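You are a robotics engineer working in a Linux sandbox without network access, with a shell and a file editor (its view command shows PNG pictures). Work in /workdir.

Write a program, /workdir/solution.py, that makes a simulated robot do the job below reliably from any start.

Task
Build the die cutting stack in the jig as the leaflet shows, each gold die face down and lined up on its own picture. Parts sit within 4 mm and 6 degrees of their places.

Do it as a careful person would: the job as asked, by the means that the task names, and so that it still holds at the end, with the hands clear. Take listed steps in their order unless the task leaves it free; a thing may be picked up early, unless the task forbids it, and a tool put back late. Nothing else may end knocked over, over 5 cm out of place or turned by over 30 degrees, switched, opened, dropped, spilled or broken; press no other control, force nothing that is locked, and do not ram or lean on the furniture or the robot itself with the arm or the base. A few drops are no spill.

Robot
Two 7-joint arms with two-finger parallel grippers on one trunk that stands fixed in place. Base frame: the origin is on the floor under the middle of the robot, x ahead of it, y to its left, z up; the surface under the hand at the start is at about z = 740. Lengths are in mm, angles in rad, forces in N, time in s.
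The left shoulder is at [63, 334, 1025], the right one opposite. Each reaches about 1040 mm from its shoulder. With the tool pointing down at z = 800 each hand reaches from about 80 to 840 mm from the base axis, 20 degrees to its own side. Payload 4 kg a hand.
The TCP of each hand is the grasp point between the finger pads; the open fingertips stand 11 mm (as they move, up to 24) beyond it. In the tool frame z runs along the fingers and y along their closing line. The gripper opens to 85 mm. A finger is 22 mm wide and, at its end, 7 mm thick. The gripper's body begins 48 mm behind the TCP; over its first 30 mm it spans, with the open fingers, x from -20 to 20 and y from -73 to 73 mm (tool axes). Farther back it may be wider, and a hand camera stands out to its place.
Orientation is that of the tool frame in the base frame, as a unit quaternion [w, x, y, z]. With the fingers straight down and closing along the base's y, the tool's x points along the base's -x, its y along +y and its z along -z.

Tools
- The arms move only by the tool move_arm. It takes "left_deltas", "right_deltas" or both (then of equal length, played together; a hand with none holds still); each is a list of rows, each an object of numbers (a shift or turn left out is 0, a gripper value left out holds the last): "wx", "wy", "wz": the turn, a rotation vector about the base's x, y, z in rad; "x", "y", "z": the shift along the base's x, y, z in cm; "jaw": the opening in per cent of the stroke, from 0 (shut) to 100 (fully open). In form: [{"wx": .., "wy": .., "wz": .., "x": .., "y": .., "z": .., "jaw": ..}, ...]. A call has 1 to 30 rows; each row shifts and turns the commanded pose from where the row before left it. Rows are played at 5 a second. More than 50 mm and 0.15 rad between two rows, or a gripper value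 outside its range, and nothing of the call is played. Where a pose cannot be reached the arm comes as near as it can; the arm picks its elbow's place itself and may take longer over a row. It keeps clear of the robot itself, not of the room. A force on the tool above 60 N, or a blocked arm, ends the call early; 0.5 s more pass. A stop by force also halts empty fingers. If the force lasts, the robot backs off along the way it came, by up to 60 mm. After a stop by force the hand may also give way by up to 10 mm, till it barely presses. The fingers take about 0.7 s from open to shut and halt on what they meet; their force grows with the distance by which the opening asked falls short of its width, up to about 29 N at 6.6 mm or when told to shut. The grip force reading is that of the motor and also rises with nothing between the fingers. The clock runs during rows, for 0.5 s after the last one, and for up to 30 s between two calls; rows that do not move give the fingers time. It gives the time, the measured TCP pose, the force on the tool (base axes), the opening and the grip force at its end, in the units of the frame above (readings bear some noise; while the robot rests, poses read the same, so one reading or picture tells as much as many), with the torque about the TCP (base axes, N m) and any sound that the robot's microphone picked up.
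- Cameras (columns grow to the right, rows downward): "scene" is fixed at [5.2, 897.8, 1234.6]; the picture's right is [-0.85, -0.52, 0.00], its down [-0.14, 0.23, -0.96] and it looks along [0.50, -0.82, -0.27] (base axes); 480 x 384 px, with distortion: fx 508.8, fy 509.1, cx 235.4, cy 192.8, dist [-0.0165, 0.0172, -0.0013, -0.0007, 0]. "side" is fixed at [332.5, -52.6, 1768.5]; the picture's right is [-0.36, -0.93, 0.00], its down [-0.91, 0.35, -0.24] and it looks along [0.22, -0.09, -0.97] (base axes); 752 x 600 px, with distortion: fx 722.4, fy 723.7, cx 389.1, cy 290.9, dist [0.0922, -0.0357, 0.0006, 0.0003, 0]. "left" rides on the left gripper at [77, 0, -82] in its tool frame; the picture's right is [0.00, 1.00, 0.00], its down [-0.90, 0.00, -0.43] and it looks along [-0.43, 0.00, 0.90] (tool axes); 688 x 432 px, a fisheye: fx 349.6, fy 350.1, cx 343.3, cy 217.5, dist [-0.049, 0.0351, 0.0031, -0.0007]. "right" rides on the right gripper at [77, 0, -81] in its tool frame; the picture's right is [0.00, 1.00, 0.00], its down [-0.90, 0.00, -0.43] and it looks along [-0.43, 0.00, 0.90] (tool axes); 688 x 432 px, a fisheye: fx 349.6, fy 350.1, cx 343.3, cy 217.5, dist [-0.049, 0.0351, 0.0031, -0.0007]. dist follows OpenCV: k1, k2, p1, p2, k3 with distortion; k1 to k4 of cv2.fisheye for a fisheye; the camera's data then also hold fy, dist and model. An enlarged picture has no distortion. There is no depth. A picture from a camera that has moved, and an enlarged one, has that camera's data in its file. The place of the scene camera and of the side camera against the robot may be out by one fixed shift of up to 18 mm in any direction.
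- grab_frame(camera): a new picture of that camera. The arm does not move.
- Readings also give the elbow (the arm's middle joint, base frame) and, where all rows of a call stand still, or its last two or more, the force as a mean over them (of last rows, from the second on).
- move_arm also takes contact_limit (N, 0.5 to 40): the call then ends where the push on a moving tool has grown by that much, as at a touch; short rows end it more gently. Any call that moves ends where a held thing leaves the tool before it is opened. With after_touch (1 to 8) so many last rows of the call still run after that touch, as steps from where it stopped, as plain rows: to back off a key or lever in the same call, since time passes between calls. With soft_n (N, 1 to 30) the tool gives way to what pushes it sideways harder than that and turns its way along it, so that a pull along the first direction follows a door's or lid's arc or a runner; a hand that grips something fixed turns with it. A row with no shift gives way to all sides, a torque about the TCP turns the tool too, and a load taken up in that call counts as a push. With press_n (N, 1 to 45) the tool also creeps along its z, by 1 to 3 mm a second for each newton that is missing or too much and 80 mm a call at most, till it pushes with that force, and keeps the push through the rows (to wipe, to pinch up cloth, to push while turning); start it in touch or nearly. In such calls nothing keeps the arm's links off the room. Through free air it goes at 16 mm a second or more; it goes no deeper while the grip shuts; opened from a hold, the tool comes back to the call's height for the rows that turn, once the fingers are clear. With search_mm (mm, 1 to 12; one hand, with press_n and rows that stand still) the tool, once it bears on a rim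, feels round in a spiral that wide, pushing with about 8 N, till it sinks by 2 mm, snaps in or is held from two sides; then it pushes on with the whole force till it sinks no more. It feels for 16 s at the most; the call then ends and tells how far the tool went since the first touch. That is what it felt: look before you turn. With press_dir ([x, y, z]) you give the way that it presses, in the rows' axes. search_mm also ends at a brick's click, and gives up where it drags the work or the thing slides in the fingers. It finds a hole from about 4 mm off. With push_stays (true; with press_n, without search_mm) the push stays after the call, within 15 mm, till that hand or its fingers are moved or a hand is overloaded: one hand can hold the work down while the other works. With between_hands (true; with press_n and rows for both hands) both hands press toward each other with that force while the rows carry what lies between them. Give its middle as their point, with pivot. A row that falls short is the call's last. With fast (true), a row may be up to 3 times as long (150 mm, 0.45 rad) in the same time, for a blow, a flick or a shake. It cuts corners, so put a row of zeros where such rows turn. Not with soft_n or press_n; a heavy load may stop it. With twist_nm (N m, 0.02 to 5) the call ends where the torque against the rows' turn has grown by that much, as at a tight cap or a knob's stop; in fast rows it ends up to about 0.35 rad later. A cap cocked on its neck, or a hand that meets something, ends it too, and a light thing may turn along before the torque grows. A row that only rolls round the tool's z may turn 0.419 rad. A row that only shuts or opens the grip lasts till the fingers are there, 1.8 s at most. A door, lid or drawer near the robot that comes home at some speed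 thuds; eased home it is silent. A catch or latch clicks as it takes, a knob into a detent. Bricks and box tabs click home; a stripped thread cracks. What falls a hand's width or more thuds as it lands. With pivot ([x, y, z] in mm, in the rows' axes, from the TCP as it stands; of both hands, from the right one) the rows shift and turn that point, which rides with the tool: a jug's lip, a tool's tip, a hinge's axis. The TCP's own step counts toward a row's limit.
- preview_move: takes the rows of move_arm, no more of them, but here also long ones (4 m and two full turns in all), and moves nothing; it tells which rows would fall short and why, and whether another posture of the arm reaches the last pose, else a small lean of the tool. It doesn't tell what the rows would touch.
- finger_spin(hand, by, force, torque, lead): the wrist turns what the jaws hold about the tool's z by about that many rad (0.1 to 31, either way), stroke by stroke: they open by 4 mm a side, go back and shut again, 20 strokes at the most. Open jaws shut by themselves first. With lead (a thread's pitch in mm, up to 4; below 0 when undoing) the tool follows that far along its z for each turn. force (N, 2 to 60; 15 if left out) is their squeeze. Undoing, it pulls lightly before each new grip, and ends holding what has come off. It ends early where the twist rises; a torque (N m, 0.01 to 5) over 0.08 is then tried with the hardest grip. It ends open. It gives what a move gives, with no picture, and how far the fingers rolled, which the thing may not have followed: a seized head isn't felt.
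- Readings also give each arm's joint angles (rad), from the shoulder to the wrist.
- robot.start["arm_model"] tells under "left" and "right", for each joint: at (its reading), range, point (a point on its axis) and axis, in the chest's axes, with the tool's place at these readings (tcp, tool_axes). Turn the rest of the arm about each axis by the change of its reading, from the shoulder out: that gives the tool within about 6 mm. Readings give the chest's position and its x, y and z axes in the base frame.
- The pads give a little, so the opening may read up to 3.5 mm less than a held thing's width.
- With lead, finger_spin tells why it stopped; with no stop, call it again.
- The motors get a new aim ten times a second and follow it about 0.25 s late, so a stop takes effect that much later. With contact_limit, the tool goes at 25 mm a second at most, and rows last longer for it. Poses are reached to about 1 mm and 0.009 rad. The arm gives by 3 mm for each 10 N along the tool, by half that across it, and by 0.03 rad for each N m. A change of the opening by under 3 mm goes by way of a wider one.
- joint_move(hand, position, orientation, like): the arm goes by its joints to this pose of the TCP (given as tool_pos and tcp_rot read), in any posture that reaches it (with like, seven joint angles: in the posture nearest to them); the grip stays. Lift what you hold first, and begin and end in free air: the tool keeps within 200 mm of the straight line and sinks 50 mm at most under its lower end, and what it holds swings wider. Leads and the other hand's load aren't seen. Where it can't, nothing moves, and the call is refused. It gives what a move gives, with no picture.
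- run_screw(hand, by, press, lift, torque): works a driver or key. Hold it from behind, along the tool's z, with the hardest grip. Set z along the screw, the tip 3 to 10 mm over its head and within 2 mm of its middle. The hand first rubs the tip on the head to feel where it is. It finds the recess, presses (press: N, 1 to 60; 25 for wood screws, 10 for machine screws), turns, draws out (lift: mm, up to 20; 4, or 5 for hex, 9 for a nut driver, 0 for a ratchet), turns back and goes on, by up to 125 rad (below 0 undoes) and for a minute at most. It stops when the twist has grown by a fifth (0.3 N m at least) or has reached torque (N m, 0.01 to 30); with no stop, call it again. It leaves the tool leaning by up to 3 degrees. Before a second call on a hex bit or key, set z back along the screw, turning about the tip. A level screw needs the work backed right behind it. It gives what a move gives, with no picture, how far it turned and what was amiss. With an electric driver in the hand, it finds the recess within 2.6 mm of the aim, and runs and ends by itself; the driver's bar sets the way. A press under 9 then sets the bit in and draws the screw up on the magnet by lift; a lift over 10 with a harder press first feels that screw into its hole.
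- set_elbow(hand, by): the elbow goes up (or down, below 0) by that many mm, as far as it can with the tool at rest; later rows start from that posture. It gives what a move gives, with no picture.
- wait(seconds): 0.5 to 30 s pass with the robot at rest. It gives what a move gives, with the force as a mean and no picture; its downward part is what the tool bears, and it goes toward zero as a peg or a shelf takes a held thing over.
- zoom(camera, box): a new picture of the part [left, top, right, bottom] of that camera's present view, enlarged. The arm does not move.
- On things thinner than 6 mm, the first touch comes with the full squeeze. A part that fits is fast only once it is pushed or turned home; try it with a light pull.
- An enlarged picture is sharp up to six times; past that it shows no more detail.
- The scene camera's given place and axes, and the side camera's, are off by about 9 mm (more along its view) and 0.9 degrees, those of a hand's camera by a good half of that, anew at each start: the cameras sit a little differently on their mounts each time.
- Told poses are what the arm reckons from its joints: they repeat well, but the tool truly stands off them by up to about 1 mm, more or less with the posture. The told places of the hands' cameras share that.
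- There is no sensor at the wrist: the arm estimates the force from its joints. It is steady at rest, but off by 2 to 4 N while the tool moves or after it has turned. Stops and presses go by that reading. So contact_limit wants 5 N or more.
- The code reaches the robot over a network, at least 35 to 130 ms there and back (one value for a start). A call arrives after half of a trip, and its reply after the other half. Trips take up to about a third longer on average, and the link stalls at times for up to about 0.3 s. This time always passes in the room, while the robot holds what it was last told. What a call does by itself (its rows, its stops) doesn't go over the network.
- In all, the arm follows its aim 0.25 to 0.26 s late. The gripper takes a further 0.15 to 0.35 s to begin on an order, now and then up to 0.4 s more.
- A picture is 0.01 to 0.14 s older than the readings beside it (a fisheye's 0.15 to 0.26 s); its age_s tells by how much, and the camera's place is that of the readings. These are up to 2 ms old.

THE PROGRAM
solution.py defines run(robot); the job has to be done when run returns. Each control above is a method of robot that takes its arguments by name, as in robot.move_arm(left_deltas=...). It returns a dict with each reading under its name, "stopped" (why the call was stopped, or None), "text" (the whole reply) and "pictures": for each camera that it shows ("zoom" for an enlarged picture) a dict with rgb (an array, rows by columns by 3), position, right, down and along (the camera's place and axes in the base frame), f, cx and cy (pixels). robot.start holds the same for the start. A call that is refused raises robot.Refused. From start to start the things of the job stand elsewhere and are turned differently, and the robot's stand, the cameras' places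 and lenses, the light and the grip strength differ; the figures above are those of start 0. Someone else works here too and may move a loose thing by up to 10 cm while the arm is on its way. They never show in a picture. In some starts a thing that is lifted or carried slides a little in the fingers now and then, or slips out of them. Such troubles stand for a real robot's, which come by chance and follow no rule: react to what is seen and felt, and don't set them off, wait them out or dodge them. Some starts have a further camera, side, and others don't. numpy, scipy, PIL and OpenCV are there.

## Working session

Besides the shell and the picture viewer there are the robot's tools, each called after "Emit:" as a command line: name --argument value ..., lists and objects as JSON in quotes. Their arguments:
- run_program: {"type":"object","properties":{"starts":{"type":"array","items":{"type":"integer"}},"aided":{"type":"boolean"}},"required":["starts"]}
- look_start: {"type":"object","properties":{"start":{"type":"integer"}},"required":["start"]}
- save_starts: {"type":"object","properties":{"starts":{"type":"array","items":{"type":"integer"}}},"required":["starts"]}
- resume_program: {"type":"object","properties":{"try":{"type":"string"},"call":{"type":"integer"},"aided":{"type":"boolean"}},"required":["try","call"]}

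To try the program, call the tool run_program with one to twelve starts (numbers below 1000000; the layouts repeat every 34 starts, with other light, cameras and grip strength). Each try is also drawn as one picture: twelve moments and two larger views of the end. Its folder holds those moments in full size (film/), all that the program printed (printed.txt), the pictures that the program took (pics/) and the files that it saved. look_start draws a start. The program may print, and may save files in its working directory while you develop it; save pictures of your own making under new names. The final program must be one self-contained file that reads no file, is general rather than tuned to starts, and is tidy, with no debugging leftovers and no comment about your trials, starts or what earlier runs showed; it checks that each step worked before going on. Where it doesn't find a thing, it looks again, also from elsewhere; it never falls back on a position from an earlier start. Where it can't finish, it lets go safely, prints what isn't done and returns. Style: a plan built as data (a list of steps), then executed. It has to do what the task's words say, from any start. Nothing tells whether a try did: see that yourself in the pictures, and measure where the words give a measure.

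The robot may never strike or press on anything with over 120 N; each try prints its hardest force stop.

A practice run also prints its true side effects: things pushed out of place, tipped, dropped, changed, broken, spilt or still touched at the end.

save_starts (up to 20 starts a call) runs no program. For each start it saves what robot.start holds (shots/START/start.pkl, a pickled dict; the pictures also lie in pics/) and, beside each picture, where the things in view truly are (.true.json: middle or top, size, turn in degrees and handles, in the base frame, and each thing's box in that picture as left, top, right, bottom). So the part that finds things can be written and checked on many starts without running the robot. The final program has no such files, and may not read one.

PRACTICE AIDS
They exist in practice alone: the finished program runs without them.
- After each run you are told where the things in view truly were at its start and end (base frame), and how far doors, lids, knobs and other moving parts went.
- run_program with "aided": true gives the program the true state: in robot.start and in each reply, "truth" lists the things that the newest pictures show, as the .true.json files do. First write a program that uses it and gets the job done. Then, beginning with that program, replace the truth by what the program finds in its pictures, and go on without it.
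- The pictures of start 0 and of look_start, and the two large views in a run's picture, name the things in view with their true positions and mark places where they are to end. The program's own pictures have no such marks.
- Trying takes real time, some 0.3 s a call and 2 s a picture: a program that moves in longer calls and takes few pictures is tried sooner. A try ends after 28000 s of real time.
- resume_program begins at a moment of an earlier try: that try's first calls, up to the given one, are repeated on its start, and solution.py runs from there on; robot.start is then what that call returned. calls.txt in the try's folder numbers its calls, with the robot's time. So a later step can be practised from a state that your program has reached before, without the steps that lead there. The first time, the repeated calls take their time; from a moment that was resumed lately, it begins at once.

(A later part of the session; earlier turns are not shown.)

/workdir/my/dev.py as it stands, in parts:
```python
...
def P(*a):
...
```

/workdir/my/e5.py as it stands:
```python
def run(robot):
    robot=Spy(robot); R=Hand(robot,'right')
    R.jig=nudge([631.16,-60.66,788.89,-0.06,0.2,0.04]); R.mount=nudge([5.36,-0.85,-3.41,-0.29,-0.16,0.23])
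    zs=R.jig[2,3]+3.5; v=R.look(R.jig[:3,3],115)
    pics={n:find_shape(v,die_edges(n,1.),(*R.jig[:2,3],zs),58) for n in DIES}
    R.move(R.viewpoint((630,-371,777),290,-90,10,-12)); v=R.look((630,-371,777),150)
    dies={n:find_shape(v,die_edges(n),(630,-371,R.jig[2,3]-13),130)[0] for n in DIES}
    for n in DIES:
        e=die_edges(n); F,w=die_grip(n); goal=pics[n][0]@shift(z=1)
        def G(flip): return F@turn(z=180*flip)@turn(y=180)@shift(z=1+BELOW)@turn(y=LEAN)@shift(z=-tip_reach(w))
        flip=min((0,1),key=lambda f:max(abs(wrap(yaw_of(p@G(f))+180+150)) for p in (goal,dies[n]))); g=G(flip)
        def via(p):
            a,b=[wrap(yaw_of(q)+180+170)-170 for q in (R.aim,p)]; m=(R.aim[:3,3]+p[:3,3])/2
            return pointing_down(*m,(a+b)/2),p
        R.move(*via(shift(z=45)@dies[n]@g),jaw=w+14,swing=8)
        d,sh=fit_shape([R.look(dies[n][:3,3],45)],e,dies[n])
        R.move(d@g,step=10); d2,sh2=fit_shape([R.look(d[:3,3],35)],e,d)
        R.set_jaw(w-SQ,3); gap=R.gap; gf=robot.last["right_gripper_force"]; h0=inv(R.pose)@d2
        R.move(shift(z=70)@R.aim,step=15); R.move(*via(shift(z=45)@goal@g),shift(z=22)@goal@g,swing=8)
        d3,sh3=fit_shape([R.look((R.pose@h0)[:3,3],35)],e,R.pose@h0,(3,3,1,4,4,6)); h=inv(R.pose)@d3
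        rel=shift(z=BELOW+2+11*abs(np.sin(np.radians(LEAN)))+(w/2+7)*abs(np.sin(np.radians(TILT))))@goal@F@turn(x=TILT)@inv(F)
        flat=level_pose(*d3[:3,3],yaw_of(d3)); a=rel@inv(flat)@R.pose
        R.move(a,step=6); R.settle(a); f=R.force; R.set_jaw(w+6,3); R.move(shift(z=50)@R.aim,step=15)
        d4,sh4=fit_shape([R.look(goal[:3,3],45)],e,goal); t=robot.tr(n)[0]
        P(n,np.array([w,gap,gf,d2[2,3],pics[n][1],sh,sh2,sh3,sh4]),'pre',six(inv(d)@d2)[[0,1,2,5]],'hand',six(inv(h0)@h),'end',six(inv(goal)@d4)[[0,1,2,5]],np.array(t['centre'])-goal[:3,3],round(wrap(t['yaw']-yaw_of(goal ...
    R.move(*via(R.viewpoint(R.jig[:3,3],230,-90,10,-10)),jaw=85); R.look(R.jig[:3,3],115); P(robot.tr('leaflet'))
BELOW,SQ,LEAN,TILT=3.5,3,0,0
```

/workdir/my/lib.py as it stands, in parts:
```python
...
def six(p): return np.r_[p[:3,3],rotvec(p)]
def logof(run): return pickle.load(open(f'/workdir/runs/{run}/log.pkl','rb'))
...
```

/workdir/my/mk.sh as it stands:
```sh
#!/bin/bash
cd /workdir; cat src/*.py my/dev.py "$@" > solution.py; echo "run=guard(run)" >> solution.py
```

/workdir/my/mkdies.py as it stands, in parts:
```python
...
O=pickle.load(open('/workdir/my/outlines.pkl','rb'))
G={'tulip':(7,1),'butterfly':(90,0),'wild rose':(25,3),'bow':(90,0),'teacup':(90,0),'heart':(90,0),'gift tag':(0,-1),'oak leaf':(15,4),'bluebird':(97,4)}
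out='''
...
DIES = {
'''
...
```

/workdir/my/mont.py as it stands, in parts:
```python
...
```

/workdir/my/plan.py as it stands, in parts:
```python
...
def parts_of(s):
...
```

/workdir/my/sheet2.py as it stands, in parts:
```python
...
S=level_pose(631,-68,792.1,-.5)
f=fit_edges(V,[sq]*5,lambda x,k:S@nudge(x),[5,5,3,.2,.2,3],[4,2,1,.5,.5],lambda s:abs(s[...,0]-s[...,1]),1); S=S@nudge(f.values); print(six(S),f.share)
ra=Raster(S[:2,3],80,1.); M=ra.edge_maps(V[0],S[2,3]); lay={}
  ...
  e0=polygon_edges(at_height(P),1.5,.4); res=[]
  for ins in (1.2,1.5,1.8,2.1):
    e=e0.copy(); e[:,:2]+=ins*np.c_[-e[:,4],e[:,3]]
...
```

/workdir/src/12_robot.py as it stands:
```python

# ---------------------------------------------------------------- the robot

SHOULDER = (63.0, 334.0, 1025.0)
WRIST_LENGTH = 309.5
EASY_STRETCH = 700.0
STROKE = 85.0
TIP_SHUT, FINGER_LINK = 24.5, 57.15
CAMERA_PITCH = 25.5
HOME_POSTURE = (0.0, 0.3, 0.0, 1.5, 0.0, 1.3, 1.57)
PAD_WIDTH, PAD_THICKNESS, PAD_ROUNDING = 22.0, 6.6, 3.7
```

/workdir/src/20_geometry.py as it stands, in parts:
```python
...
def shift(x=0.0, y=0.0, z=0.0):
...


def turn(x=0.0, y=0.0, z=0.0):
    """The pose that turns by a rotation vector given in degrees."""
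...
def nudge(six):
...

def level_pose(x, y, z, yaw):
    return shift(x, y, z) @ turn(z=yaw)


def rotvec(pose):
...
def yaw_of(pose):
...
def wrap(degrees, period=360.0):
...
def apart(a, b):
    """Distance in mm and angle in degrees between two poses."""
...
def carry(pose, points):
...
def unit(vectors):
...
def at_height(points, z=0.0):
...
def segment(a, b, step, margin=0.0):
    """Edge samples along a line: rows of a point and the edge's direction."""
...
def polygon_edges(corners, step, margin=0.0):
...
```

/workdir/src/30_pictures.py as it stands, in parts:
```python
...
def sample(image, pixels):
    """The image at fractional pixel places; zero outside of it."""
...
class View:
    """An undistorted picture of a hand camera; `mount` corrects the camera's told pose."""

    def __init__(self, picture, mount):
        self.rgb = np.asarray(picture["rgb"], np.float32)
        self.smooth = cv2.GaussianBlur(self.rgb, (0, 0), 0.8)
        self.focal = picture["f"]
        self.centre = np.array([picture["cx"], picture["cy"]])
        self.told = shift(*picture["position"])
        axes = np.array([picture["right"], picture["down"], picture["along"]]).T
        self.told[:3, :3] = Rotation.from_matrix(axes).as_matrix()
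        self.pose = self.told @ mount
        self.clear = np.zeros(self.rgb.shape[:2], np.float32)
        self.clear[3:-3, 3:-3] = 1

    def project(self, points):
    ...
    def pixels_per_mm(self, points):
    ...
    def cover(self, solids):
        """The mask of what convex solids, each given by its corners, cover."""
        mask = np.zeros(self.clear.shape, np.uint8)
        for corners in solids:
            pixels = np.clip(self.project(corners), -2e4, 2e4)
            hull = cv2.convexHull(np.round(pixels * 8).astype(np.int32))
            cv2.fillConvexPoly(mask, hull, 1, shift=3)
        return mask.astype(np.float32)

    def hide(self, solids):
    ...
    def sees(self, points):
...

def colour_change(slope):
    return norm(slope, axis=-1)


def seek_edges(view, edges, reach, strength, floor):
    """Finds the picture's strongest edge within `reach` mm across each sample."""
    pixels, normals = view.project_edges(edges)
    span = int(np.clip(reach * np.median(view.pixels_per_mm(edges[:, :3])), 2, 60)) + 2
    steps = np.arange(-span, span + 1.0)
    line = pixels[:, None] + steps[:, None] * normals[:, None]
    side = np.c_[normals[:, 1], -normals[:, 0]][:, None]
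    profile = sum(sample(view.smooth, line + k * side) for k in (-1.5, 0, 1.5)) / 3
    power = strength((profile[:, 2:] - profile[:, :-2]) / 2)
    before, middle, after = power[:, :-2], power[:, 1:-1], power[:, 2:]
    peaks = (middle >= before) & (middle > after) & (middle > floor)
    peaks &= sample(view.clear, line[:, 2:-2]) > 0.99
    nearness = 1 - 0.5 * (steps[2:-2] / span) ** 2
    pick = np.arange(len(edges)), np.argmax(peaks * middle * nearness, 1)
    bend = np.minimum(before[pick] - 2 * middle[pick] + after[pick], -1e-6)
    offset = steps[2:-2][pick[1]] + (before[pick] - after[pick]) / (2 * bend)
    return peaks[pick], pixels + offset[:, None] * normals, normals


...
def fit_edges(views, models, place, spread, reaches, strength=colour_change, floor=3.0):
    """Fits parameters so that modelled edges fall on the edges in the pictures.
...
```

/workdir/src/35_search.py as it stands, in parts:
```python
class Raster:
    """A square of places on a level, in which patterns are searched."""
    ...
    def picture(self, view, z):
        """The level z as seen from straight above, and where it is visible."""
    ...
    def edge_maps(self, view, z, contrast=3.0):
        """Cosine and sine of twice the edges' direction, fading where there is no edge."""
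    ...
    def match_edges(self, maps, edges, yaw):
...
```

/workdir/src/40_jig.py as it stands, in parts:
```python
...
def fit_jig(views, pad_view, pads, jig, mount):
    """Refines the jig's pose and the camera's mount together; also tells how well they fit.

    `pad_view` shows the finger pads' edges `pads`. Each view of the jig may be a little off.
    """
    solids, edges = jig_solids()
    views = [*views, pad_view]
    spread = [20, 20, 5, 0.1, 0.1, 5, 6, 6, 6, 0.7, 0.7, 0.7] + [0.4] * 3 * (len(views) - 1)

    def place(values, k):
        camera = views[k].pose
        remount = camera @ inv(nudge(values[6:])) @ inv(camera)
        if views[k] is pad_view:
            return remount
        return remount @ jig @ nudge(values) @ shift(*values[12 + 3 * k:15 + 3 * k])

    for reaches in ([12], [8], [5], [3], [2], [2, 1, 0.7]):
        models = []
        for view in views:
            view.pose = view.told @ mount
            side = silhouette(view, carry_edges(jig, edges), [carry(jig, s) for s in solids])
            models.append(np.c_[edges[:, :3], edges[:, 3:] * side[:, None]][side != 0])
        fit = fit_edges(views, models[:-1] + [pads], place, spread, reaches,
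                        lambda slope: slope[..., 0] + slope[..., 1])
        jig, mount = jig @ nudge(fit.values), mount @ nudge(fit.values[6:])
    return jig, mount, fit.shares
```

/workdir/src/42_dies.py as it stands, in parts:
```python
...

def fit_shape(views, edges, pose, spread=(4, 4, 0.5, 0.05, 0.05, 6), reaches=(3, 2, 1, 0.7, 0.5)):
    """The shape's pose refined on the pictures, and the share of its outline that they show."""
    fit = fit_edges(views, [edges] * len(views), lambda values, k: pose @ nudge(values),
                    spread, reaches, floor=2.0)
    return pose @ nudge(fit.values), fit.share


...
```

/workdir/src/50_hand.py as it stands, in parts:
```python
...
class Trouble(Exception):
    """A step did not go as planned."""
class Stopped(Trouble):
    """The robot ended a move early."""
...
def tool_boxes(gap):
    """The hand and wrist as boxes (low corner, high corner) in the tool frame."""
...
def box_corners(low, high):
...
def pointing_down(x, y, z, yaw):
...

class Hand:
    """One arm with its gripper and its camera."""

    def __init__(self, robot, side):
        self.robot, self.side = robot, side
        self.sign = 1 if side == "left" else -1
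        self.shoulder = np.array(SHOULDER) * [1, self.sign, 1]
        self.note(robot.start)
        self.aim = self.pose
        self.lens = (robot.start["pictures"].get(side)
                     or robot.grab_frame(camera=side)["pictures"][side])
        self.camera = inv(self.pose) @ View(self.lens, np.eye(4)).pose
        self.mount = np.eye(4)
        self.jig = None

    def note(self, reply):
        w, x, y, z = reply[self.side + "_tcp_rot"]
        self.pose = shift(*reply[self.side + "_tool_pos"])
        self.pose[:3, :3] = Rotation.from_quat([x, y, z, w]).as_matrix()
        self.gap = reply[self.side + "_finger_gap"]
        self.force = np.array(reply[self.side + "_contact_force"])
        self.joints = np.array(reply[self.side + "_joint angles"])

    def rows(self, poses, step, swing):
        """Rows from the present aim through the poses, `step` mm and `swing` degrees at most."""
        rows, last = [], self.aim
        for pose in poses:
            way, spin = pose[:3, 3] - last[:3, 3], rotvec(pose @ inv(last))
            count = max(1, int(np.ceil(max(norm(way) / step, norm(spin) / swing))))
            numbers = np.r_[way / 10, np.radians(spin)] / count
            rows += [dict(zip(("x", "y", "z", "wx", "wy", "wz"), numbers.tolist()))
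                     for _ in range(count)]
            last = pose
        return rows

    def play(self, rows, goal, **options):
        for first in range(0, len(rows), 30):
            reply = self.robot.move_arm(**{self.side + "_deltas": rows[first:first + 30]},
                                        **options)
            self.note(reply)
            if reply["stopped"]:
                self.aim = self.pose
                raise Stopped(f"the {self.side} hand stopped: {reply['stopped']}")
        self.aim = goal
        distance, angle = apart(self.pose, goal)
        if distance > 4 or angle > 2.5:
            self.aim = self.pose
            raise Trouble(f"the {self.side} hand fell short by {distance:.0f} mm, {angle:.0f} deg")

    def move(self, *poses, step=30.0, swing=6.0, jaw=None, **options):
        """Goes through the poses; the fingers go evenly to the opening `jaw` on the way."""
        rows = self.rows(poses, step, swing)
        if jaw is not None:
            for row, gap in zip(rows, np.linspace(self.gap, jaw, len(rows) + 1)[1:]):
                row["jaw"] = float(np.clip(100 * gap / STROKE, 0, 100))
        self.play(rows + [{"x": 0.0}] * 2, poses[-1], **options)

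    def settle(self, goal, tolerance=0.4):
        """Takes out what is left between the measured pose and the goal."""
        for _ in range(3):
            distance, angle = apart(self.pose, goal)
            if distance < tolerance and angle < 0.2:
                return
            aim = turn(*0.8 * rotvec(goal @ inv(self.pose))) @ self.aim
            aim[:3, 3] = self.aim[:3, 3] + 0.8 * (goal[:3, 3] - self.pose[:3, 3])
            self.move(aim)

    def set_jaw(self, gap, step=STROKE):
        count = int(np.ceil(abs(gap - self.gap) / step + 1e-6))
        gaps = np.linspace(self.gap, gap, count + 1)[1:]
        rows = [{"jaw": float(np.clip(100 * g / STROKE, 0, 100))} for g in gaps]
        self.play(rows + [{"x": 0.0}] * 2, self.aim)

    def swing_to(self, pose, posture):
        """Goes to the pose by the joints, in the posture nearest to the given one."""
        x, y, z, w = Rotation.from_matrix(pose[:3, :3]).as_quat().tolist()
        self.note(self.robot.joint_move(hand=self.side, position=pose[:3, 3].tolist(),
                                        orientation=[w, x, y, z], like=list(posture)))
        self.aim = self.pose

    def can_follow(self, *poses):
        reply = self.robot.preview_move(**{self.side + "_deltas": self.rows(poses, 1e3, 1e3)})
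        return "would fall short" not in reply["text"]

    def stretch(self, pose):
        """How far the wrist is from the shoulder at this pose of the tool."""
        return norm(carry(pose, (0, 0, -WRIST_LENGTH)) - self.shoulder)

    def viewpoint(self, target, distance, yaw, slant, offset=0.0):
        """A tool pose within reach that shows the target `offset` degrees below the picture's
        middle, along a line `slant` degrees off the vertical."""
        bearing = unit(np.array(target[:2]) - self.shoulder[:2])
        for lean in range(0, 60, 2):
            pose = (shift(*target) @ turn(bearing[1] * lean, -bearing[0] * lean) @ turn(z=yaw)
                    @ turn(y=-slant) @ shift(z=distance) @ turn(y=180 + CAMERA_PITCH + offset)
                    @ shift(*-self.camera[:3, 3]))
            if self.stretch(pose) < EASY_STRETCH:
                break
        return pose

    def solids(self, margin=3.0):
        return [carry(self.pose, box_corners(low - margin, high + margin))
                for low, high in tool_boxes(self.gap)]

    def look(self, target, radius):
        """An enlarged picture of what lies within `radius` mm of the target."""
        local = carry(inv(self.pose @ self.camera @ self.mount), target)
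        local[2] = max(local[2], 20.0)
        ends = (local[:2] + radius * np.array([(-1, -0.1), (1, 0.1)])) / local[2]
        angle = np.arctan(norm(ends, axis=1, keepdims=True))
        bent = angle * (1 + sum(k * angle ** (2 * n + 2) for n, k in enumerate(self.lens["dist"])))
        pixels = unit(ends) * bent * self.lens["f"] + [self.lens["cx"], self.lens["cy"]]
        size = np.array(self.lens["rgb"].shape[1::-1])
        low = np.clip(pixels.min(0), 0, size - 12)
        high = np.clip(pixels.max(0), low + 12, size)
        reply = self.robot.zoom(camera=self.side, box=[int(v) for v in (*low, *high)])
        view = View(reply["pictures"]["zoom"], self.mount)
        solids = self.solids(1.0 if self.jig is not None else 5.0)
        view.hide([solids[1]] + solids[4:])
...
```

```bash
cd /workdir
sed -i "s/'heart':(90,0)/'heart':(44,-1)/; s/'bluebird':(97,4)/'bluebird':(120,-4)/" my/mkdies.py && python3 my/mkdies.py && python3 - <<'E'
s=open('/workdir/my/e5.py').read()
i=s.index("        rel=shift"); j=s.index("        R.move(a,step=6)")
s=s[:i]+'''        flat=level_pose(*d3[:3,3],yaw_of(d3)); a=shift(*goal[:3,3])@turn(.45*TILT,-.89*TILT)@shift(*-goal[:3,3])@goal@inv(flat)@R.pose
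        low=min(min(carry(a,box_corners(*b))[:,2].min() for b in tool_boxes(w)),carry(a@h,e[:,:3])[:,2].min()-1); a=shift(z=zs+1.5-low)@a; P('  drop',(a@h)[2,3]-zs-1)
'''+s[j:]
s=s.replace("BELOW,SQ,LEAN,TILT=3.5,3,0,0","BELOW,SQ,LEAN,TILT=3.5,3,0,15")
open('/workdir/my/e5.py','w').write(s)
E
sed -i 's/spread=(4, 4, 0.5, 0.05, 0.05, 6)/spread=(4, 4, 0.01, 0.01, 0.01, 6)/' src/42_dies.py; my/mk.sh my/e5.py
```

```text
(no output)
```

Emit:
resume_program --try "015_start6" --call 119 --aided true

```text
start 6: the program ran to its end; ended at 417 s after 141 calls; force stops 0; side effects: none; picture: runs/020_start6/film.png
truly, at the start (base frame, mm): green cutting plate middle [649.0, 234.0, 827.0], turned -63.0 degrees; garden topper sheet middle [672.0, 189.0, 826.0], turned -63.0 degrees; wild rose die middle [541.0, -431.0, 776.0], turned -74.0 degrees; butterfly die middle [718.0, -311.0, 776.0], turned -149.0 degrees; tulip die middle [552.0, -360.0, 776.0], turned -74.0 degrees; heart die middle [616.0, -440.0, 776.0], turned -126.0 degrees; teacup die middle [563.0, -289.0, 776.0], turned -64.0 degrees; bow die middle [629.0, -371.0, 776.0], turned -114.0 degrees; bluebird die middle [697.0, -455.0, 776.0], turned -79.0 degrees; oak leaf die middle [639.0, -300.0, 776.0], turned -94.0 degrees; gift tag die middle [709.0, -383.0, 776.0], turned -109.0 degrees; milky shim middle [627.0, 278.0, 827.0], turned -63.0 degrees; green cutting plate middle [605.0, 323.0, 827.0], turned -63.0 degrees; plate rack middle [639.0, 254.0, 759.0], turned -63.0 degrees; die board middle [630.0, -371.0, 758.0], turned -99.0 degrees
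truly, at the end (base frame, mm): green cutting plate middle [633.0, -61.0, 792.0], turned -90.0 degrees; garden topper sheet middle [634.0, -69.0, 793.0], turned -91.0 degrees; wild rose die middle [682.0, -19.0, 794.0], turned -92.0 degrees; butterfly die middle [682.0, -67.0, 794.0], turned -111.0 degrees; tulip die middle [681.0, -116.0, 794.0], turned -76.0 degrees; heart die middle [633.0, -18.0, 794.0], turned -104.0 degrees; teacup die middle [634.0, -67.0, 794.0], turned -91.0 degrees; bow die middle [634.0, -117.0, 794.0], turned -80.0 degrees; bluebird die middle [583.0, -18.0, 794.0], turned -100.0 degrees; oak leaf die middle [586.0, -64.0, 794.0], turned -126.0 degrees; gift tag die middle [588.0, -113.0, 794.0], turned -64.0 degrees; milky shim middle [627.0, 278.0, 827.0], turned -63.0 degrees; green cutting plate middle [605.0, 323.0, 827.0], turned -63.0 degrees; die stack leaflet middle [884.0, -111.0, 873.0], turned -86.0 degrees; die board middle [630.0, -374.0, 758.0], turned -99.0 degrees; plate rack middle [639.0, 254.0, 759.0], turned -63.0 degrees
```

```bash
cd /workdir && cat runs/020*/log.txt; python3 my/mont.py my/a.png 5 300 $(ls runs/020*/pics/*zoom.png | awk 'NR%4==1 && NR>1')  $(ls runs/020*/pics/*zoom.png | tail -1)
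```

```text
  drop 8.682596017316996
tulip [ 29.55  29.6   15.6  775.89   1.     1.     0.98   0.99   0.99] pre [ 0.32 -0.19  0.   -0.16] hand [ 0.19  1.23  0.78 -0.89  0.13  0.94] end [-0.23 -0.23  0.   -0.27] [2.08 2.37 0.61] -0.1 0 0.3 19
  drop 12.250303002089822
butterfly [ 32.99  32.9   15.2  775.89   0.98   1.     1.     0.96   0.85] pre [0.01 0.26 0.   0.13] hand [-1.19 -0.13  0.53 -0.59 -1.24 -1.33] end [0.09 0.58 0.   1.16] [2.71 0.65 0.61] -0.1 0 1.3 34
  drop 8.541043692197945
wild rose [ 32.01  31.8   14.5  775.89   1.     1.     1.     1.     0.98] pre [ 0.38 -0.18  0.   -0.21] hand [ 1.86  0.8   0.55 -0.65  0.07 -0.86] end [-0.39 -1.05  0.   -1.87] [0.6  2.38 0.61] -1.1 0 1.5 49
  drop 13.881861785205274
bow [ 34.26  34.4   16.9  775.89   0.99   0.99   0.99   0.99   0.84] pre [ 0.33 -0.03  0.   -0.04] hand [-1.1   0.05  0.86 -0.79 -1.12 -2.52] end [0.55 0.64 0.   0.49] [ 2.26 -0.09  0.61] 1.0 0 -0.6 64
  drop 13.354068040494667
teacup [ 28.99  28.9   15.7  775.89   0.97   0.99   0.98   0.97   0.95] pre [ 0.21 -0.07  0.    0.09] hand [ 0.35 -0.98  0.53 -0.02 -1.59 -0.4 ] end [-0.74 -0.14  0.   -0.  ] [1.26 1.98 0.61] -0.1 0 0.5 79
  drop 9.53973086725182
heart [ 35.97  35.9   13.8  775.89   0.96   1.     1.     0.98   1.  ] pre [ 0.09  0.06  0.   -0.05] hand [-0.72  0.03  0.5  -0.44 -0.45 -0.16] end [ 0.44  0.13  0.   -0.56] [1.73 1.2  0.61] -0.9 0 0.3 94
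  drop 10.021102598765424
gift tag [ 26.02  25.5   14.8  775.89   1.     1.     0.99   1.     0.94] pre [0.47 0.15 0.   0.2 ] hand [ 0.87  0.42  0.19 -1.48  0.19 -1.84] end [0.33 0.46 0.   1.61] [3.57 1.1  0.61] 2.1 0 -0.5 109
  drop 12.770514676822586
oak leaf [ 28.73  28.5   12.5  775.89   1.     1.     1.     0.99   1.  ] pre [ 0.2  -0.09  0.   -0.07] hand [ 1.5   0.98  0.45 -1.2  -0.44 -1.3 ] end [-0.42 -0.14  0.   -0.79] [2.95 2.06 0.61] -0.3 0 -0.2 124
  drop 13.688915945351596
bluebird [ 22.99  22.6   13.7  775.89   1.     0.97   1.     0.23   0.57] pre [-0.81  1.4   0.    6.5 ] hand [-0.48  0.04  0.15 -0.96  2.17  0.29] end [ 1.86 -1.72 -0.    0.79] [-1.07  1.28  0.61] -9.2 0 0.0 139
[{'name': 'die stack leaflet', 'centre': [884.0, -111.0, 873.0], 'size': [420.0, 193.0, 265.0], 'yaw': -86.0, 'tilt': 0, 'foot_top_z': [740.0, 1005.0]}]
```

```bash
cd /workdir && mkdir -p old && cp -r src old/src1 && sed -i "s/'bluebird':(120,-4)/'bluebird':(97,6)/" my/mkdies.py && python3 my/mkdies.py && cat > src/00_head.py <<'E'
"""Builds the die cutting stack in the jig: plate, topper sheet, nine dies, shim, plate.

The left hand draws each flat part from the rack and hands it to the right hand, which lays it
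down like a closing lid. The right hand also sets the dies. Everything is found with the two hand
cameras, which are first calibrated on the jig. Lengths are in mm and angles in degrees; a pose
is a 4 x 4 matrix, in the base frame until the jig is found and in the jig's frame from then on.
"""
from collections import namedtuple
from itertools import product

import cv2
import numpy as np
from numpy.linalg import inv, norm
from scipy.spatial.transform import Rotation
E
cat > src/10_parts.py <<'E'

# ---------------------------------------------------------------- the things

TABLE_Z = 740.0
WORK_CENTRE = (620.0, -80.0)

# The jig's frame: origin in the middle of the pocket's floor, x away from the red arrow, z up.
JIG_BASE, LEDGE_HEIGHT, WALL_HEIGHT, POST_HEIGHT, LEAD_IN = 8.0, 42.0, 12.0, 18.0, 4.0
POST_INNER = np.array([93.4, 56.4])
POCKET = np.array([115.4, 78.4])
POST_OUTER = np.array([123.4, 86.4])
ARROW = np.array([(-122.9, 0.0), (-97.7, 19.7), (-97.7, -19.7)])
SLOT_FLOOR, PEG_TOP = -40.0, -14.0

# A flat part's frame: origin in its middle, x along its length, y across, z out of its face.
Flat = namedtuple("Flat", "name length width thickness green")
PLATE = Flat("green plate", 229.0, 155.0, 3.2, True)
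SHEET = Flat("topper sheet", 152.0, 152.0, 0.3, False)
SHIM = Flat("milky shim", 229.0, 155.0, 0.8, False)

DIE_THICKNESS = 1.0
PRINT_INSET = 1.0
E
python3 - <<'E'
s=open('/workdir/src/30_pictures.py').read()
s=s.replace('''    """An undistorted picture of a hand camera; `mount` corrects the camera's told pose."""

    def __init__(self, picture, mount):''','''    """An undistorted picture placed in `frame`; `mount` corrects the camera's told pose."""

    def __init__(self, picture, mount=np.eye(4), frame=np.eye(4)):''')
s=s.replace('''        self.told = shift(*picture["position"])
        axes = np.array([picture["right"], picture["down"], picture["along"]]).T
        self.told[:3, :3] = Rotation.from_matrix(axes).as_matrix()
''','''        axes = np.array([picture["right"], picture["down"], picture["along"]]).T
        self.told = inv(frame) @ shift(*picture["position"]) @ turn(*rotvec(axes))
''')
open('/workdir/src/30_pictures.py','w').write(s)
s=open('/workdir/src/40_jig.py').read()
s=s.replace("[20, 20, 5, 0.1, 0.1, 5, 6,","[20, 20, 5, 0.001, 0.001, 5, 6,")
open('/workdir/src/40_jig.py','w').write(s)
s=open('/workdir/src/20_geometry.py').read()
s=s.replace('''def level_pose(''','''def about(point, rotation):
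    return shift(*point) @ rotation @ inv(shift(*point))


def level_pose(''')
open('/workdir/src/20_geometry.py','w').write(s)
s=open('/workdir/src/50_hand.py').read()
i=s.index('class Hand:')
s=s[:i]+'''class Hand:
    """One arm with its gripper and its camera. Its poses are given in `frame`."""

    def __init__(self, robot, side):
        self.robot, self.side = robot, side
        self.sign = 1 if side == "left" else -1
        self.frame, self.mount = np.eye(4), np.eye(4)
        self.shoulder = np.array(SHOULDER) * [1, self.sign, 1]
        self.home = pointing_down(HOME[0], HOME[1] * self.sign, HOME[2], 90 * self.sign)
        self.note(robot.start)
        self.aim = self.pose
        self.lens = (robot.start["pictures"].get(side)
                     or robot.grab_frame(camera=side)["pictures"][side])
        self.camera = inv(self.pose) @ View(self.lens).pose

    def adopt_frame(self, frame):
        self.frame = self.frame @ frame
        self.pose, self.aim, self.home = (inv(frame) @ p for p in (self.pose, self.aim, self.home))
        self.shoulder = carry(inv(frame), self.shoulder)

    def note(self, reply):
        w, x, y, z = reply[self.side + "_tcp_rot"]
        spin = Rotation.from_quat([x, y, z, w]).as_rotvec(degrees=True)
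        self.pose = inv(self.frame) @ shift(*reply[self.side + "_tool_pos"]) @ turn(*spin)
        self.gap = reply[self.side + "_finger_gap"]
        self.squeeze = reply[self.side + "_gripper_force"]
        self.force = np.array(reply[self.side + "_contact_force"])

    def heading(self, pose):
        """The tool's yaw, counted so that the wrist's stop lies at the ends of the range."""
        return wrap(yaw_of(pose) + 10 * self.sign)

    def rows(self, poses, step, swing):
        """Rows from the present aim through the poses, `step` mm and `swing` degrees at most."""
        path = [self.aim]
        for pose in poses:
            sweep = self.heading(pose) - self.heading(path[-1])
            if abs(sweep) > 150:
                halfway = turn(z=sweep / 2) @ path[-1]
                halfway[:3, 3] = (path[-1][:3, 3] + pose[:3, 3]) / 2
                path.append(halfway)
            path.append(pose)
        rows = []
        for last, pose in zip(self.frame @ path, self.frame @ path[1:]):
            way, spin = pose[:3, 3] - last[:3, 3], rotvec(pose @ inv(last))
            count = max(1, int(np.ceil(max(norm(way) / step, norm(spin) / swing))))
            numbers = np.r_[way / 10, np.radians(spin)] / count
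            rows += [dict(zip(("x", "y", "z", "wx", "wy", "wz"), numbers.tolist()))
                     for _ in range(count)]
        return rows

    def play(self, rows, goal, **options):
        rows = rows + [{"x": 0.0}] * 2
        for first in range(0, len(rows), 30):
            reply = self.robot.move_arm(**{self.side + "_deltas": rows[first:first + 30]},
                                        **options)
            self.note(reply)
            if reply["stopped"]:
                self.aim = self.pose
                raise Stopped(reply["stopped"])
        self.aim = goal
        distance, angle = apart(self.pose, goal)
        if distance > 5 or angle > 3:
            self.aim = self.pose
            raise Trouble(f"the {self.side} hand fell short by {distance:.0f} mm, {angle:.0f} deg")

    def move(self, *poses, step=35.0, swing=7.0, jaw=None, **options):
        """Goes through the poses; the fingers go to the opening `jaw` on the way."""
        rows = self.rows(poses, step, swing)
        if jaw is not None:
            rows[0]["jaw"] = float(np.clip(100 * jaw / STROKE, 0, 100))
        self.play(rows, poses[-1], **options)

    def settle(self, goal, tolerance=0.5):
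        """Takes out what is left between the measured pose and the goal."""
        for _ in range(2):
            distance, angle = apart(self.pose, goal)
            if distance < tolerance and angle < 0.3:
                return
            aim = turn(*0.8 * rotvec(goal @ inv(self.pose))) @ self.aim
            aim[:3, 3] = self.aim[:3, 3] + 0.8 * (goal[:3, 3] - self.pose[:3, 3])
            self.move(aim)

    def set_jaw(self, gap, step=STROKE):
        count = int(np.ceil(abs(gap - self.gap) / step + 1e-6))
        gaps = np.linspace(self.gap, gap, count + 1)[1:]
        self.play([{"jaw": float(np.clip(100 * g / STROKE, 0, 100))} for g in gaps], self.aim)

    def swing_home(self):
        """Rises, then goes home by the joints, into the posture that all moves start from."""
        self.move(shift(z=max(0, self.home[2, 3] - self.aim[2, 3])) @ self.aim)
        pose = self.frame @ self.home
        x, y, z, w = Rotation.from_matrix(pose[:3, :3]).as_quat().tolist()
        self.note(self.robot.joint_move(hand=self.side, position=pose[:3, 3].tolist(),
                                        orientation=[w, x, y, z], like=list(HOME_POSTURE)))
        self.aim = self.pose

    def stretch(self, pose):
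        """How far the wrist is from the shoulder at this pose of the tool."""
        return norm(carry(pose, (0, 0, -WRIST_LENGTH)) - self.shoulder)

    def within_reach(self, pose, pivot):
        """The pose, leant about the pivot towards the shoulder as far as the reach demands."""
        x, y = unit(np.array(pivot[:2]) - self.shoulder[:2])
        for lean in range(60):
            leant = about(pivot, turn(y * lean, -x * lean)) @ pose
            if self.stretch(leant) < EASY_STRETCH:
                break
        return leant

    def viewpoint(self, target, eye, yaw):
        """The tool pose with the camera at target + eye and the target clear of the fingers."""
        slant = np.degrees(np.arctan2(norm(eye[:2]), eye[2])) * unit(np.cross((0, 0, 1.0), eye))
        pose = (shift(*target) @ shift(*eye) @ turn(*slant) @ turn(z=yaw)
                @ turn(y=170 + CAMERA_PITCH) @ shift(*-self.camera[:3, 3]))
        return self.within_reach(pose, target)

    def solids(self, margin=1.0):
        return [carry(self.pose, box_corners(low - margin, high + margin))
                for low, high in tool_boxes(self.gap)]

    def snap(self, target, radius):
        """An enlarged picture of what lies within `radius` mm of the target."""
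        local = carry(inv(self.pose @ self.camera @ self.mount), target)
        local[2] = max(local[2], 20.0)
        ends = (local[:2] + radius * np.array([(-1, -0.1), (1, 0.1)])) / local[2]
        angle = np.arctan(norm(ends, axis=1, keepdims=True))
        bent = angle * (1 + sum(k * angle ** (2 * n + 2) for n, k in enumerate(self.lens["dist"])))
        pixels = unit(ends) * bent * self.lens["f"] + [self.lens["cx"], self.lens["cy"]]
        size = np.array(self.lens["rgb"].shape[1::-1])
        low = np.clip(pixels.min(0), 0, size - 12)
        high = np.clip(pixels.max(0), low + 12, size)
        reply = self.robot.zoom(camera=self.side, box=[int(v) for v in (*low, *high)])
        return View(reply["pictures"]["zoom"], self.mount, self.frame)

    def look(self, target, radius, other=None):
        """Like `snap`, with this hand's fingers and the other hand masked out."""
        view, own = self.snap(target, radius), self.solids()
        view.hide([own[1]] + own[4:] + (other.solids(3.0) if other else []))
        return view
'''
open('/workdir/src/50_hand.py','w').write(s)
s=open('/workdir/src/30_pictures.py').read()
s=s.replace('''        for corners in solids:
            pixels = np.clip''','''        for corners in solids:
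            if carry(inv(self.pose), corners)[:, 2].max() < 5:
                continue
            pixels = np.clip''')
open('/workdir/src/30_pictures.py','w').write(s)
E
sed -i 's/^HOME_POSTURE/HOME = (420.0, 380.0, 1100.0)\nHOME_POSTURE/; s/^EASY_STRETCH.*/EASY_STRETCH = 710.0/' src/12_robot.py
cat > src/44_flat.py <<'E'


# ---------------------------------------------------------------- seeing flat parts

def rim_edges(part):
    corners = np.array([(1, 1), (-1, 1), (-1, -1), (1, -1)]) * (part.length / 2, part.width / 2)
    return polygon_edges(at_height(corners), 3.0, 8.0)


def greenness(views, points):
    """How much greener than red the points look, in the view where they look least so."""
    colours = [sample(view.rgb, view.project(points))[view.sees(points)] for view in views]
    return min((np.median((c[:, 1] - c[:, 0]) / (c[:, 1] + 10)) for c in colours if len(c)),
               default=0.0)


def fit_standing(views, part, pose):
    """Refines the pose of a part that stands in the rack; tells how well it is borne out."""
    edges = rim_edges(part)
    top = edges[edges[:, 1] > part.width / 2 - 1]
    sides = edges[(abs(edges[:, 4]) > 0.5) & (edges[:, 1] > -20)]
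    pivot = (0, part.width / 2, 0)
    fit = fit_edges(views * 2, [top] * len(views) + [sides] * len(views),
                    lambda values, k: pose @ about(pivot, nudge(values)),
                    (10, 1, 5, 2, 3, 0.3), (10, 6, 4, 3, 2.5))
    pose = pose @ about(pivot, nudge(fit.values))
    return pose, fit.shares, greenness(views, carry(pose, top[:, :3]))


def find_standing(views, part, near, radius):
    """The poses of such parts as stand on edge within `radius` mm of a point."""
    half, height = part.length / 2, SLOT_FLOOR + part.width
    raster = Raster(near, radius + half, 2.5)
    maps = [raster.edge_maps(view, height) for view in views]
    rim = segment((-half, 0, 0), (half, 0, 0), 5.0, 4.0)
    beyond = np.vstack([segment((x * (half + 5), 0, 0), (x * (half + 30), 0, 0), 5.0)
                        for x in (1, -1)])

    def score(yaw):
        on, past = (np.min([raster.match_edges(m, edges, yaw) for m in maps], 0)
                    for edges in (rim, beyond))
        return on - 0.5 * np.maximum(past, 0)

    peaks = raster.peaks(score, np.arange(-66, 67, 1.5), count=10, spacing=35)
    fits = [(s, *fit_standing(views, part, level_pose(x, y, height - part.width / 2, yaw) @ turn(x=90)))
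            for s, x, y, yaw in peaks]
    return fits
E
cat > my/t.py <<'E'
from lib import *
from plan import parts_of
CAL=pickle.load(open('my/cal14.pkl','rb'))
for s in (0,4,8,18,24,33):
    lg=logof(f'014_start{s}'); j,m=CAL[s,'left']; j=level_pose(*j[:3,3],yaw_of(j)); V=[View(e['pic'],m,j) for e in lg if e['tag']=='rack'][:2]
    T=[inv(j)@p[0] for p in parts_of(s)]
    for part in (PLATE,SHEET):
        t0=time.time(); F=find_standing(V,part,(-40,280),200); bad=[]
        for i,(sc,p,sh,g) in enumerate(F):
            k=np.argmin([apart(p,t)[0] for t in T]); d=six(inv(T[k])@p)
            if norm(d[:3])<8 and (k==0)==(part is SHEET): print(s,i,k,np.round(d,1),sh,round(g,2))
            else: bad.append(sh)
        print('   bad',max(bad,key=lambda s:min(s[:2].min(),s[2:].mean())),round(time.time()-t0,1))
E
python3 my/t.py
```

```text
0 0 1 [-0.7  0.  -0.7 -0.7 -0.4 -0. ] [0.99 1.   1.   0.97] 0.09
0 1 3 [-0.4  0.8  0.6 -4.1 -0.4 -0. ] [1. 1. 1. 1.] 0.17
0 2 2 [-1.8  0.6  0.9 -3.3 -0.3 -0. ] [1.   1.   0.98 1.  ] -0.1
   bad [0.82 0.83 0.28 0.55] 1.7
0 1 0 [-1.3  0.7 -0.9 -1.9 -0.2 -0. ] [1.   1.   0.98 1.  ] -0.15
   bad [1.   1.   0.55 1.  ] 1.3
4 0 3 [ 0.5  0.9  1.5 -2.5  0.1  0.1] [1.   0.74 1.   1.  ] 0.29
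4 1 1 [-0.   0.5 -0.8 -0.4  0.  -0. ] [1.   0.99 0.98 0.95] 0.12
4 2 2 [ 1.6  0.6 -6.9  1.8 -0.   0. ] [1.   1.   0.77 1.  ] -0.12
   bad [0.61 0.96 0.33 0.55] 1.7
4 6 0 [-0.   2.4 -0.8 -1.4  0.1 -0.1] [1. 1. 1. 1.] -0.12
   bad [1.   1.   0.52 1.  ] 1.3
8 0 1 [-0.2 -0.  -1.2 -0.6 -0.6  0.1] [1.   1.   1.   0.92] 0.16
8 1 3 [-0.  -0.   1.  -2.6 -0.6 -0. ] [1.   0.65 1.   1.  ] 0.32
8 2 2 [ 2.   1.9 -3.1 -0.4 -0.6 -0. ] [0.86 1.   0.92 0.98] -0.03
   bad [0.83 0.83 0.17 0.5 ] 1.7
8 3 0 [ 0.2  1.5 -1.6 -1.5 -1.  -0. ] [1.   1.   0.98 1.  ] -0.07
   bad [1.   1.   0.58 1.  ] 1.3
18 0 3 [-0.8  0.   1.5 -4.3  0.2  0. ] [1. 1. 1. 1.] 0.21
18 1 1 [ 0.3  3.  -2.2 -0.6  0.1  0. ] [1.   1.   1.   0.95] 0.16
   bad [0.6  0.62 0.47 1.  ] 1.7
18 4 0 [-0.2  1.1 -1.1 -1.9  0.4  0. ] [1.   1.   0.83 1.  ] -0.11
   bad [1.   1.   0.55 1.  ] 1.3
24 0 3 [ 0.3  1.6 -0.2 -2.4  0.2  0.1] [1.   1.   0.97 1.  ] 0.33
24 1 2 [-0.2  1.6 -6.7  0.4 -0.6  0.2] [1.   1.   0.82 1.  ] -0.07
24 2 1 [ 0.   0.8 -2.1 -0.5 -0.3  0. ] [1.  1.  1.  0.9] 0.13
   bad [0.93 0.94 0.52 0.83] 1.7
24 1 0 [-0.6  1.2 -2.  -2.5 -0.2 -0. ] [1. 1. 1. 1.] -0.05
   bad [1.   1.   0.55 0.93] 1.2
33 0 3 [ 0.9  0.9 -0.2 -2.1 -0.1  0.2] [1.   0.99 1.   1.  ] 0.26
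33 1 1 [-0.2 -0.8 -2.2 -0.6 -0.1 -0. ] [1.   0.99 0.95 0.98] 0.15
33 2 2 [-0.4 -0.7 -2.  -2.5 -0.1 -0. ] [0.97 1.   1.   1.  ] -0.04
   bad [0.88 0.86 0.33 0.5 ] 1.6
33 4 0 [-0.   0.1 -2.4 -1.8 -0.  -0. ] [1.   1.   0.98 0.98] -0.1
   bad [0.96 0.98 0.68 1.  ] 1.3
```

```bash
cd /workdir && python3 - <<'E'
s=open('/workdir/src/30_pictures.py').read()
s=s.replace('''def colour_change(slope):
    return norm(slope, axis=-1)
''','''def colour_change(slope, scale):
    return norm(slope, axis=-1)


def brightening(slope, scale):
    return slope[..., 0] + slope[..., 1]


def stripe(width):
    """A measure that peaks in the middle of a stripe `width` mm wide."""
    def measure(slope, scale):
        half = max(1, round(width * scale / 2))
        both = -(np.roll(slope, half, 1) * np.roll(slope, -half, 1)).sum(-1)
        both[:, :half] = both[:, -half:] = 0
        return np.sqrt(np.maximum(both, 0))
    return measure
''')
s=s.replace('''    span = int(np.clip(reach * np.median(view.pixels_per_mm(edges[:, :3])), 2, 60)) + 2
''','''    scale = np.median(view.pixels_per_mm(edges[:, :3]))
    span = int(np.clip(reach * scale, 2, 60)) + 2
''').replace("/ 2)\n    before, middle","/ 2, scale)\n    before, middle")
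open('/workdir/src/30_pictures.py','w').write(s)
s=open('/workdir/src/40_jig.py').read()
s=s.replace('''reaches,
                        lambda slope: slope[..., 0] + slope[..., 1])''','reaches, brightening)')
open('/workdir/src/40_jig.py','w').write(s)
s=open('/workdir/src/44_flat.py').read()
s=s.replace('''    sides = edges[(abs(edges[:, 4]) > 0.5) & (edges[:, 1] > -20)]
''','''    sides = [edges[(edges[:, 4] * way > 0.5) & (edges[:, 1] > -20)] for way in (1, -1)]
''').replace("fit_edges(views * 2, [top] * len(views) + [sides] * len(views),","fit_edges(views * 3, [model for model in (top, *sides) for _ in views],")
s=s.replace("(10, 6, 4, 3, 2.5))","(10, 6, 4, 3, 3), colour_change if part is SHEET else stripe(part.thickness), 2.0)").replace("fit.shares,","fit.shares.reshape(3, -1).mean(1),")
s=s.replace('''    beyond = np.vstack([segment((x * (half + 5), 0, 0), (x * (half + 30), 0, 0), 5.0)
                        for x in (1, -1)])''','''    beyond = [segment((x * (half + 5), 0, 0), (x * (half + 30), 0, 0), 5.0) for x in (1, -1)]''')
s=s.replace('''        on, past = (np.min([raster.match_edges(m, edges, yaw) for m in maps], 0)
                    for edges in (rim, beyond))
        return on - 0.5 * np.maximum(past, 0)''','''        on, *past = (np.min([raster.match_edges(m, edges, yaw) for m in maps], 0)
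                     for edges in (rim, *beyond))
        return on - 0.7 * np.maximum(np.max(past, 0), 0)''')
open('/workdir/src/44_flat.py','w').write(s)
E
sed -i 's/key=lambda s:min(s\[:2\].min(),s\[2:\].mean())/key=min/' my/t.py; python3 my/t.py
```

```text
0 0 1 [-0.2 -0.6  0.1 -2.2 -0.3 -0. ] [1. 1. 1.] 0.3
0 1 3 [-0.1 -0.6 -1.6 -1.6 -0.3 -0. ] [1. 1. 1.] 0.34
0 2 2 [-0.7  0.2  1.3 -2.8 -0.4 -0. ] [1.   0.97 0.97] -0.1
   bad [0.44 0.38 0.23] 1.6
0 0 0 [-1.2  0.7 -1.  -1.9 -0.2 -0. ] [1. 1. 1.] -0.15
   bad [1.   0.75 0.75] 1.2
4 0 3 [ 0.8 -0.9 -1.4 -1.2 -0.  -0. ] [1. 1. 1.] 0.34
4 1 1 [ 1.1 -0.   0.5 -2.3  0.  -0.1] [1. 1. 1.] 0.33
   bad [1.   0.88 0.92] 1.4
4 4 0 [-0.   2.3 -0.8 -1.4  0.1 -0.1] [1. 1. 1.] -0.12
   bad [1.   0.62 0.98] 1.2
8 0 1 [ 0.7 -0.4  0.2 -2.6 -0.6 -0.1] [0.99 1.   1.  ] 0.33
8 1 3 [ 0.9 -0.8 -1.2 -1.5 -0.4 -0.1] [1.   0.97 1.  ] 0.33
8 2 2 [ 3.3 -0.2 -1.3 -1.9 -0.6 -0. ] [1.   0.7  0.88] -0.03
   bad [0.65 0.12 0.38] 2.4
8 2 0 [ 0.2  1.4 -1.6 -1.5 -1.  -0. ] [1. 1. 1.] -0.07
   bad [1.   0.78 0.83] 1.5
18 0 3 [-1.9 -1.3 -0.9 -2.  -0.1  0. ] [1.   0.92 0.98] 0.32
18 1 1 [-0.8 -0.4 -0.2 -2.2  0.   0. ] [1.   0.93 1.  ] 0.32
   bad [0.67 0.87 0.42] 1.8
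18 1 0 [-0.3  1.1 -1.3 -1.8  0.5  0. ] [1.   0.95 1.  ] -0.11
   bad [0.71 0.43 0.48] 1.1
24 0 3 [-0.4  0.4 -3.8 -0.5 -0.5 -0. ] [1.   0.98 0.95] 0.36
24 1 2 [ 0.2  0.8 -7.1  1.5 -0.3  0. ] [1.   0.95 0.97] -0.03
24 2 1 [ 0.8  0.5 -1.  -2.3 -0.4 -0. ] [1. 1. 1.] 0.34
   bad [0.93 0.45 0.97] 1.7
24 1 0 [-0.6  1.2 -2.1 -2.4 -0.2 -0. ] [1. 1. 1.] -0.05
   bad [1.   0.8  0.83] 1.3
33 0 3 [ 1.4  0.3 -2.5  0.5 -0.  -0.1] [1.   0.98 1.  ] 0.1
33 1 1 [ 0.8 -1.3 -2.1 -1.7 -0.1 -0. ] [1. 1. 1.] 0.34
33 2 2 [ 0.  -1.  -0.6 -2.7 -0.1 -0. ] [1.   1.   0.72] -0.04
   bad [0.87 0.18 0.55] 1.5
33 2 0 [ 0.1  0.1 -2.5 -1.7 -0.1 -0.1] [1.   1.   0.97] -0.1
   bad [1.   0.98 0.9 ] 1.2
```

```bash
cd /workdir && sed -i 's/for ins in (1.2,1.5,1.8,2.1)/for ins in (0,.3,.8,1.,1.1)/; s/lambda s:abs(s\[...,0\]-s\[...,1\])/lambda s,_:abs(s[...,0]-s[...,1])/' my/sheet2.py && python3 my/sheet2.py
```

```text
[630.85 -67.92 793.53  -0.12   0.04  -0.22] 0.9511661807580176
wild rose True [0.29, 0.41, 0.46, 0.62, 0.55] 1.0 0.83 [47.84 47.9 ] -90.39 [48.95 48.02]
butterfly True [0.43, 0.53, 0.67, 0.73, 0.52] 1.0 0.87 [47.29  1.91] -110.33 [47.84  1.64]
tulip True [0.32, 0.46, 0.51, 0.62, 0.5] 1.0 0.84 [ 47.54 -47.59] -75.33 [ 48.31 -47.35]
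heart True [0.37, 0.6, 0.54, 0.76, 0.64] 1.0 0.89 [-1.1 49.5] -102.35 [ 2.66 48.62]
teacup True [0.59, 0.7, 0.84, 0.9, 0.74] 1.0 0.8 [0.  0.1] -90.28 [0.38 0.12]
bow True [0.4, 0.54, 0.61, 0.72, 0.58] 1.0 0.84 [ -0.49 -48.56] -80.36 [  0.95 -48.31]
bluebird True [0.27, 0.43, 0.54, 0.63, 0.48] 1.0 0.8 [-47.82  48.  ] -90.37 [-48.08  48.67]
oak leaf True [0.4, 0.55, 0.63, 0.73, 0.63] 1.0 0.78 [-48.38   2.53] -125.17 [-46.51   1.19]
gift tag True [0.31, 0.58, 0.65, 0.56, 0.5] 0.8 0.9 [-46.44 -46.26] -65.49 [-47.53 -46.77]
```

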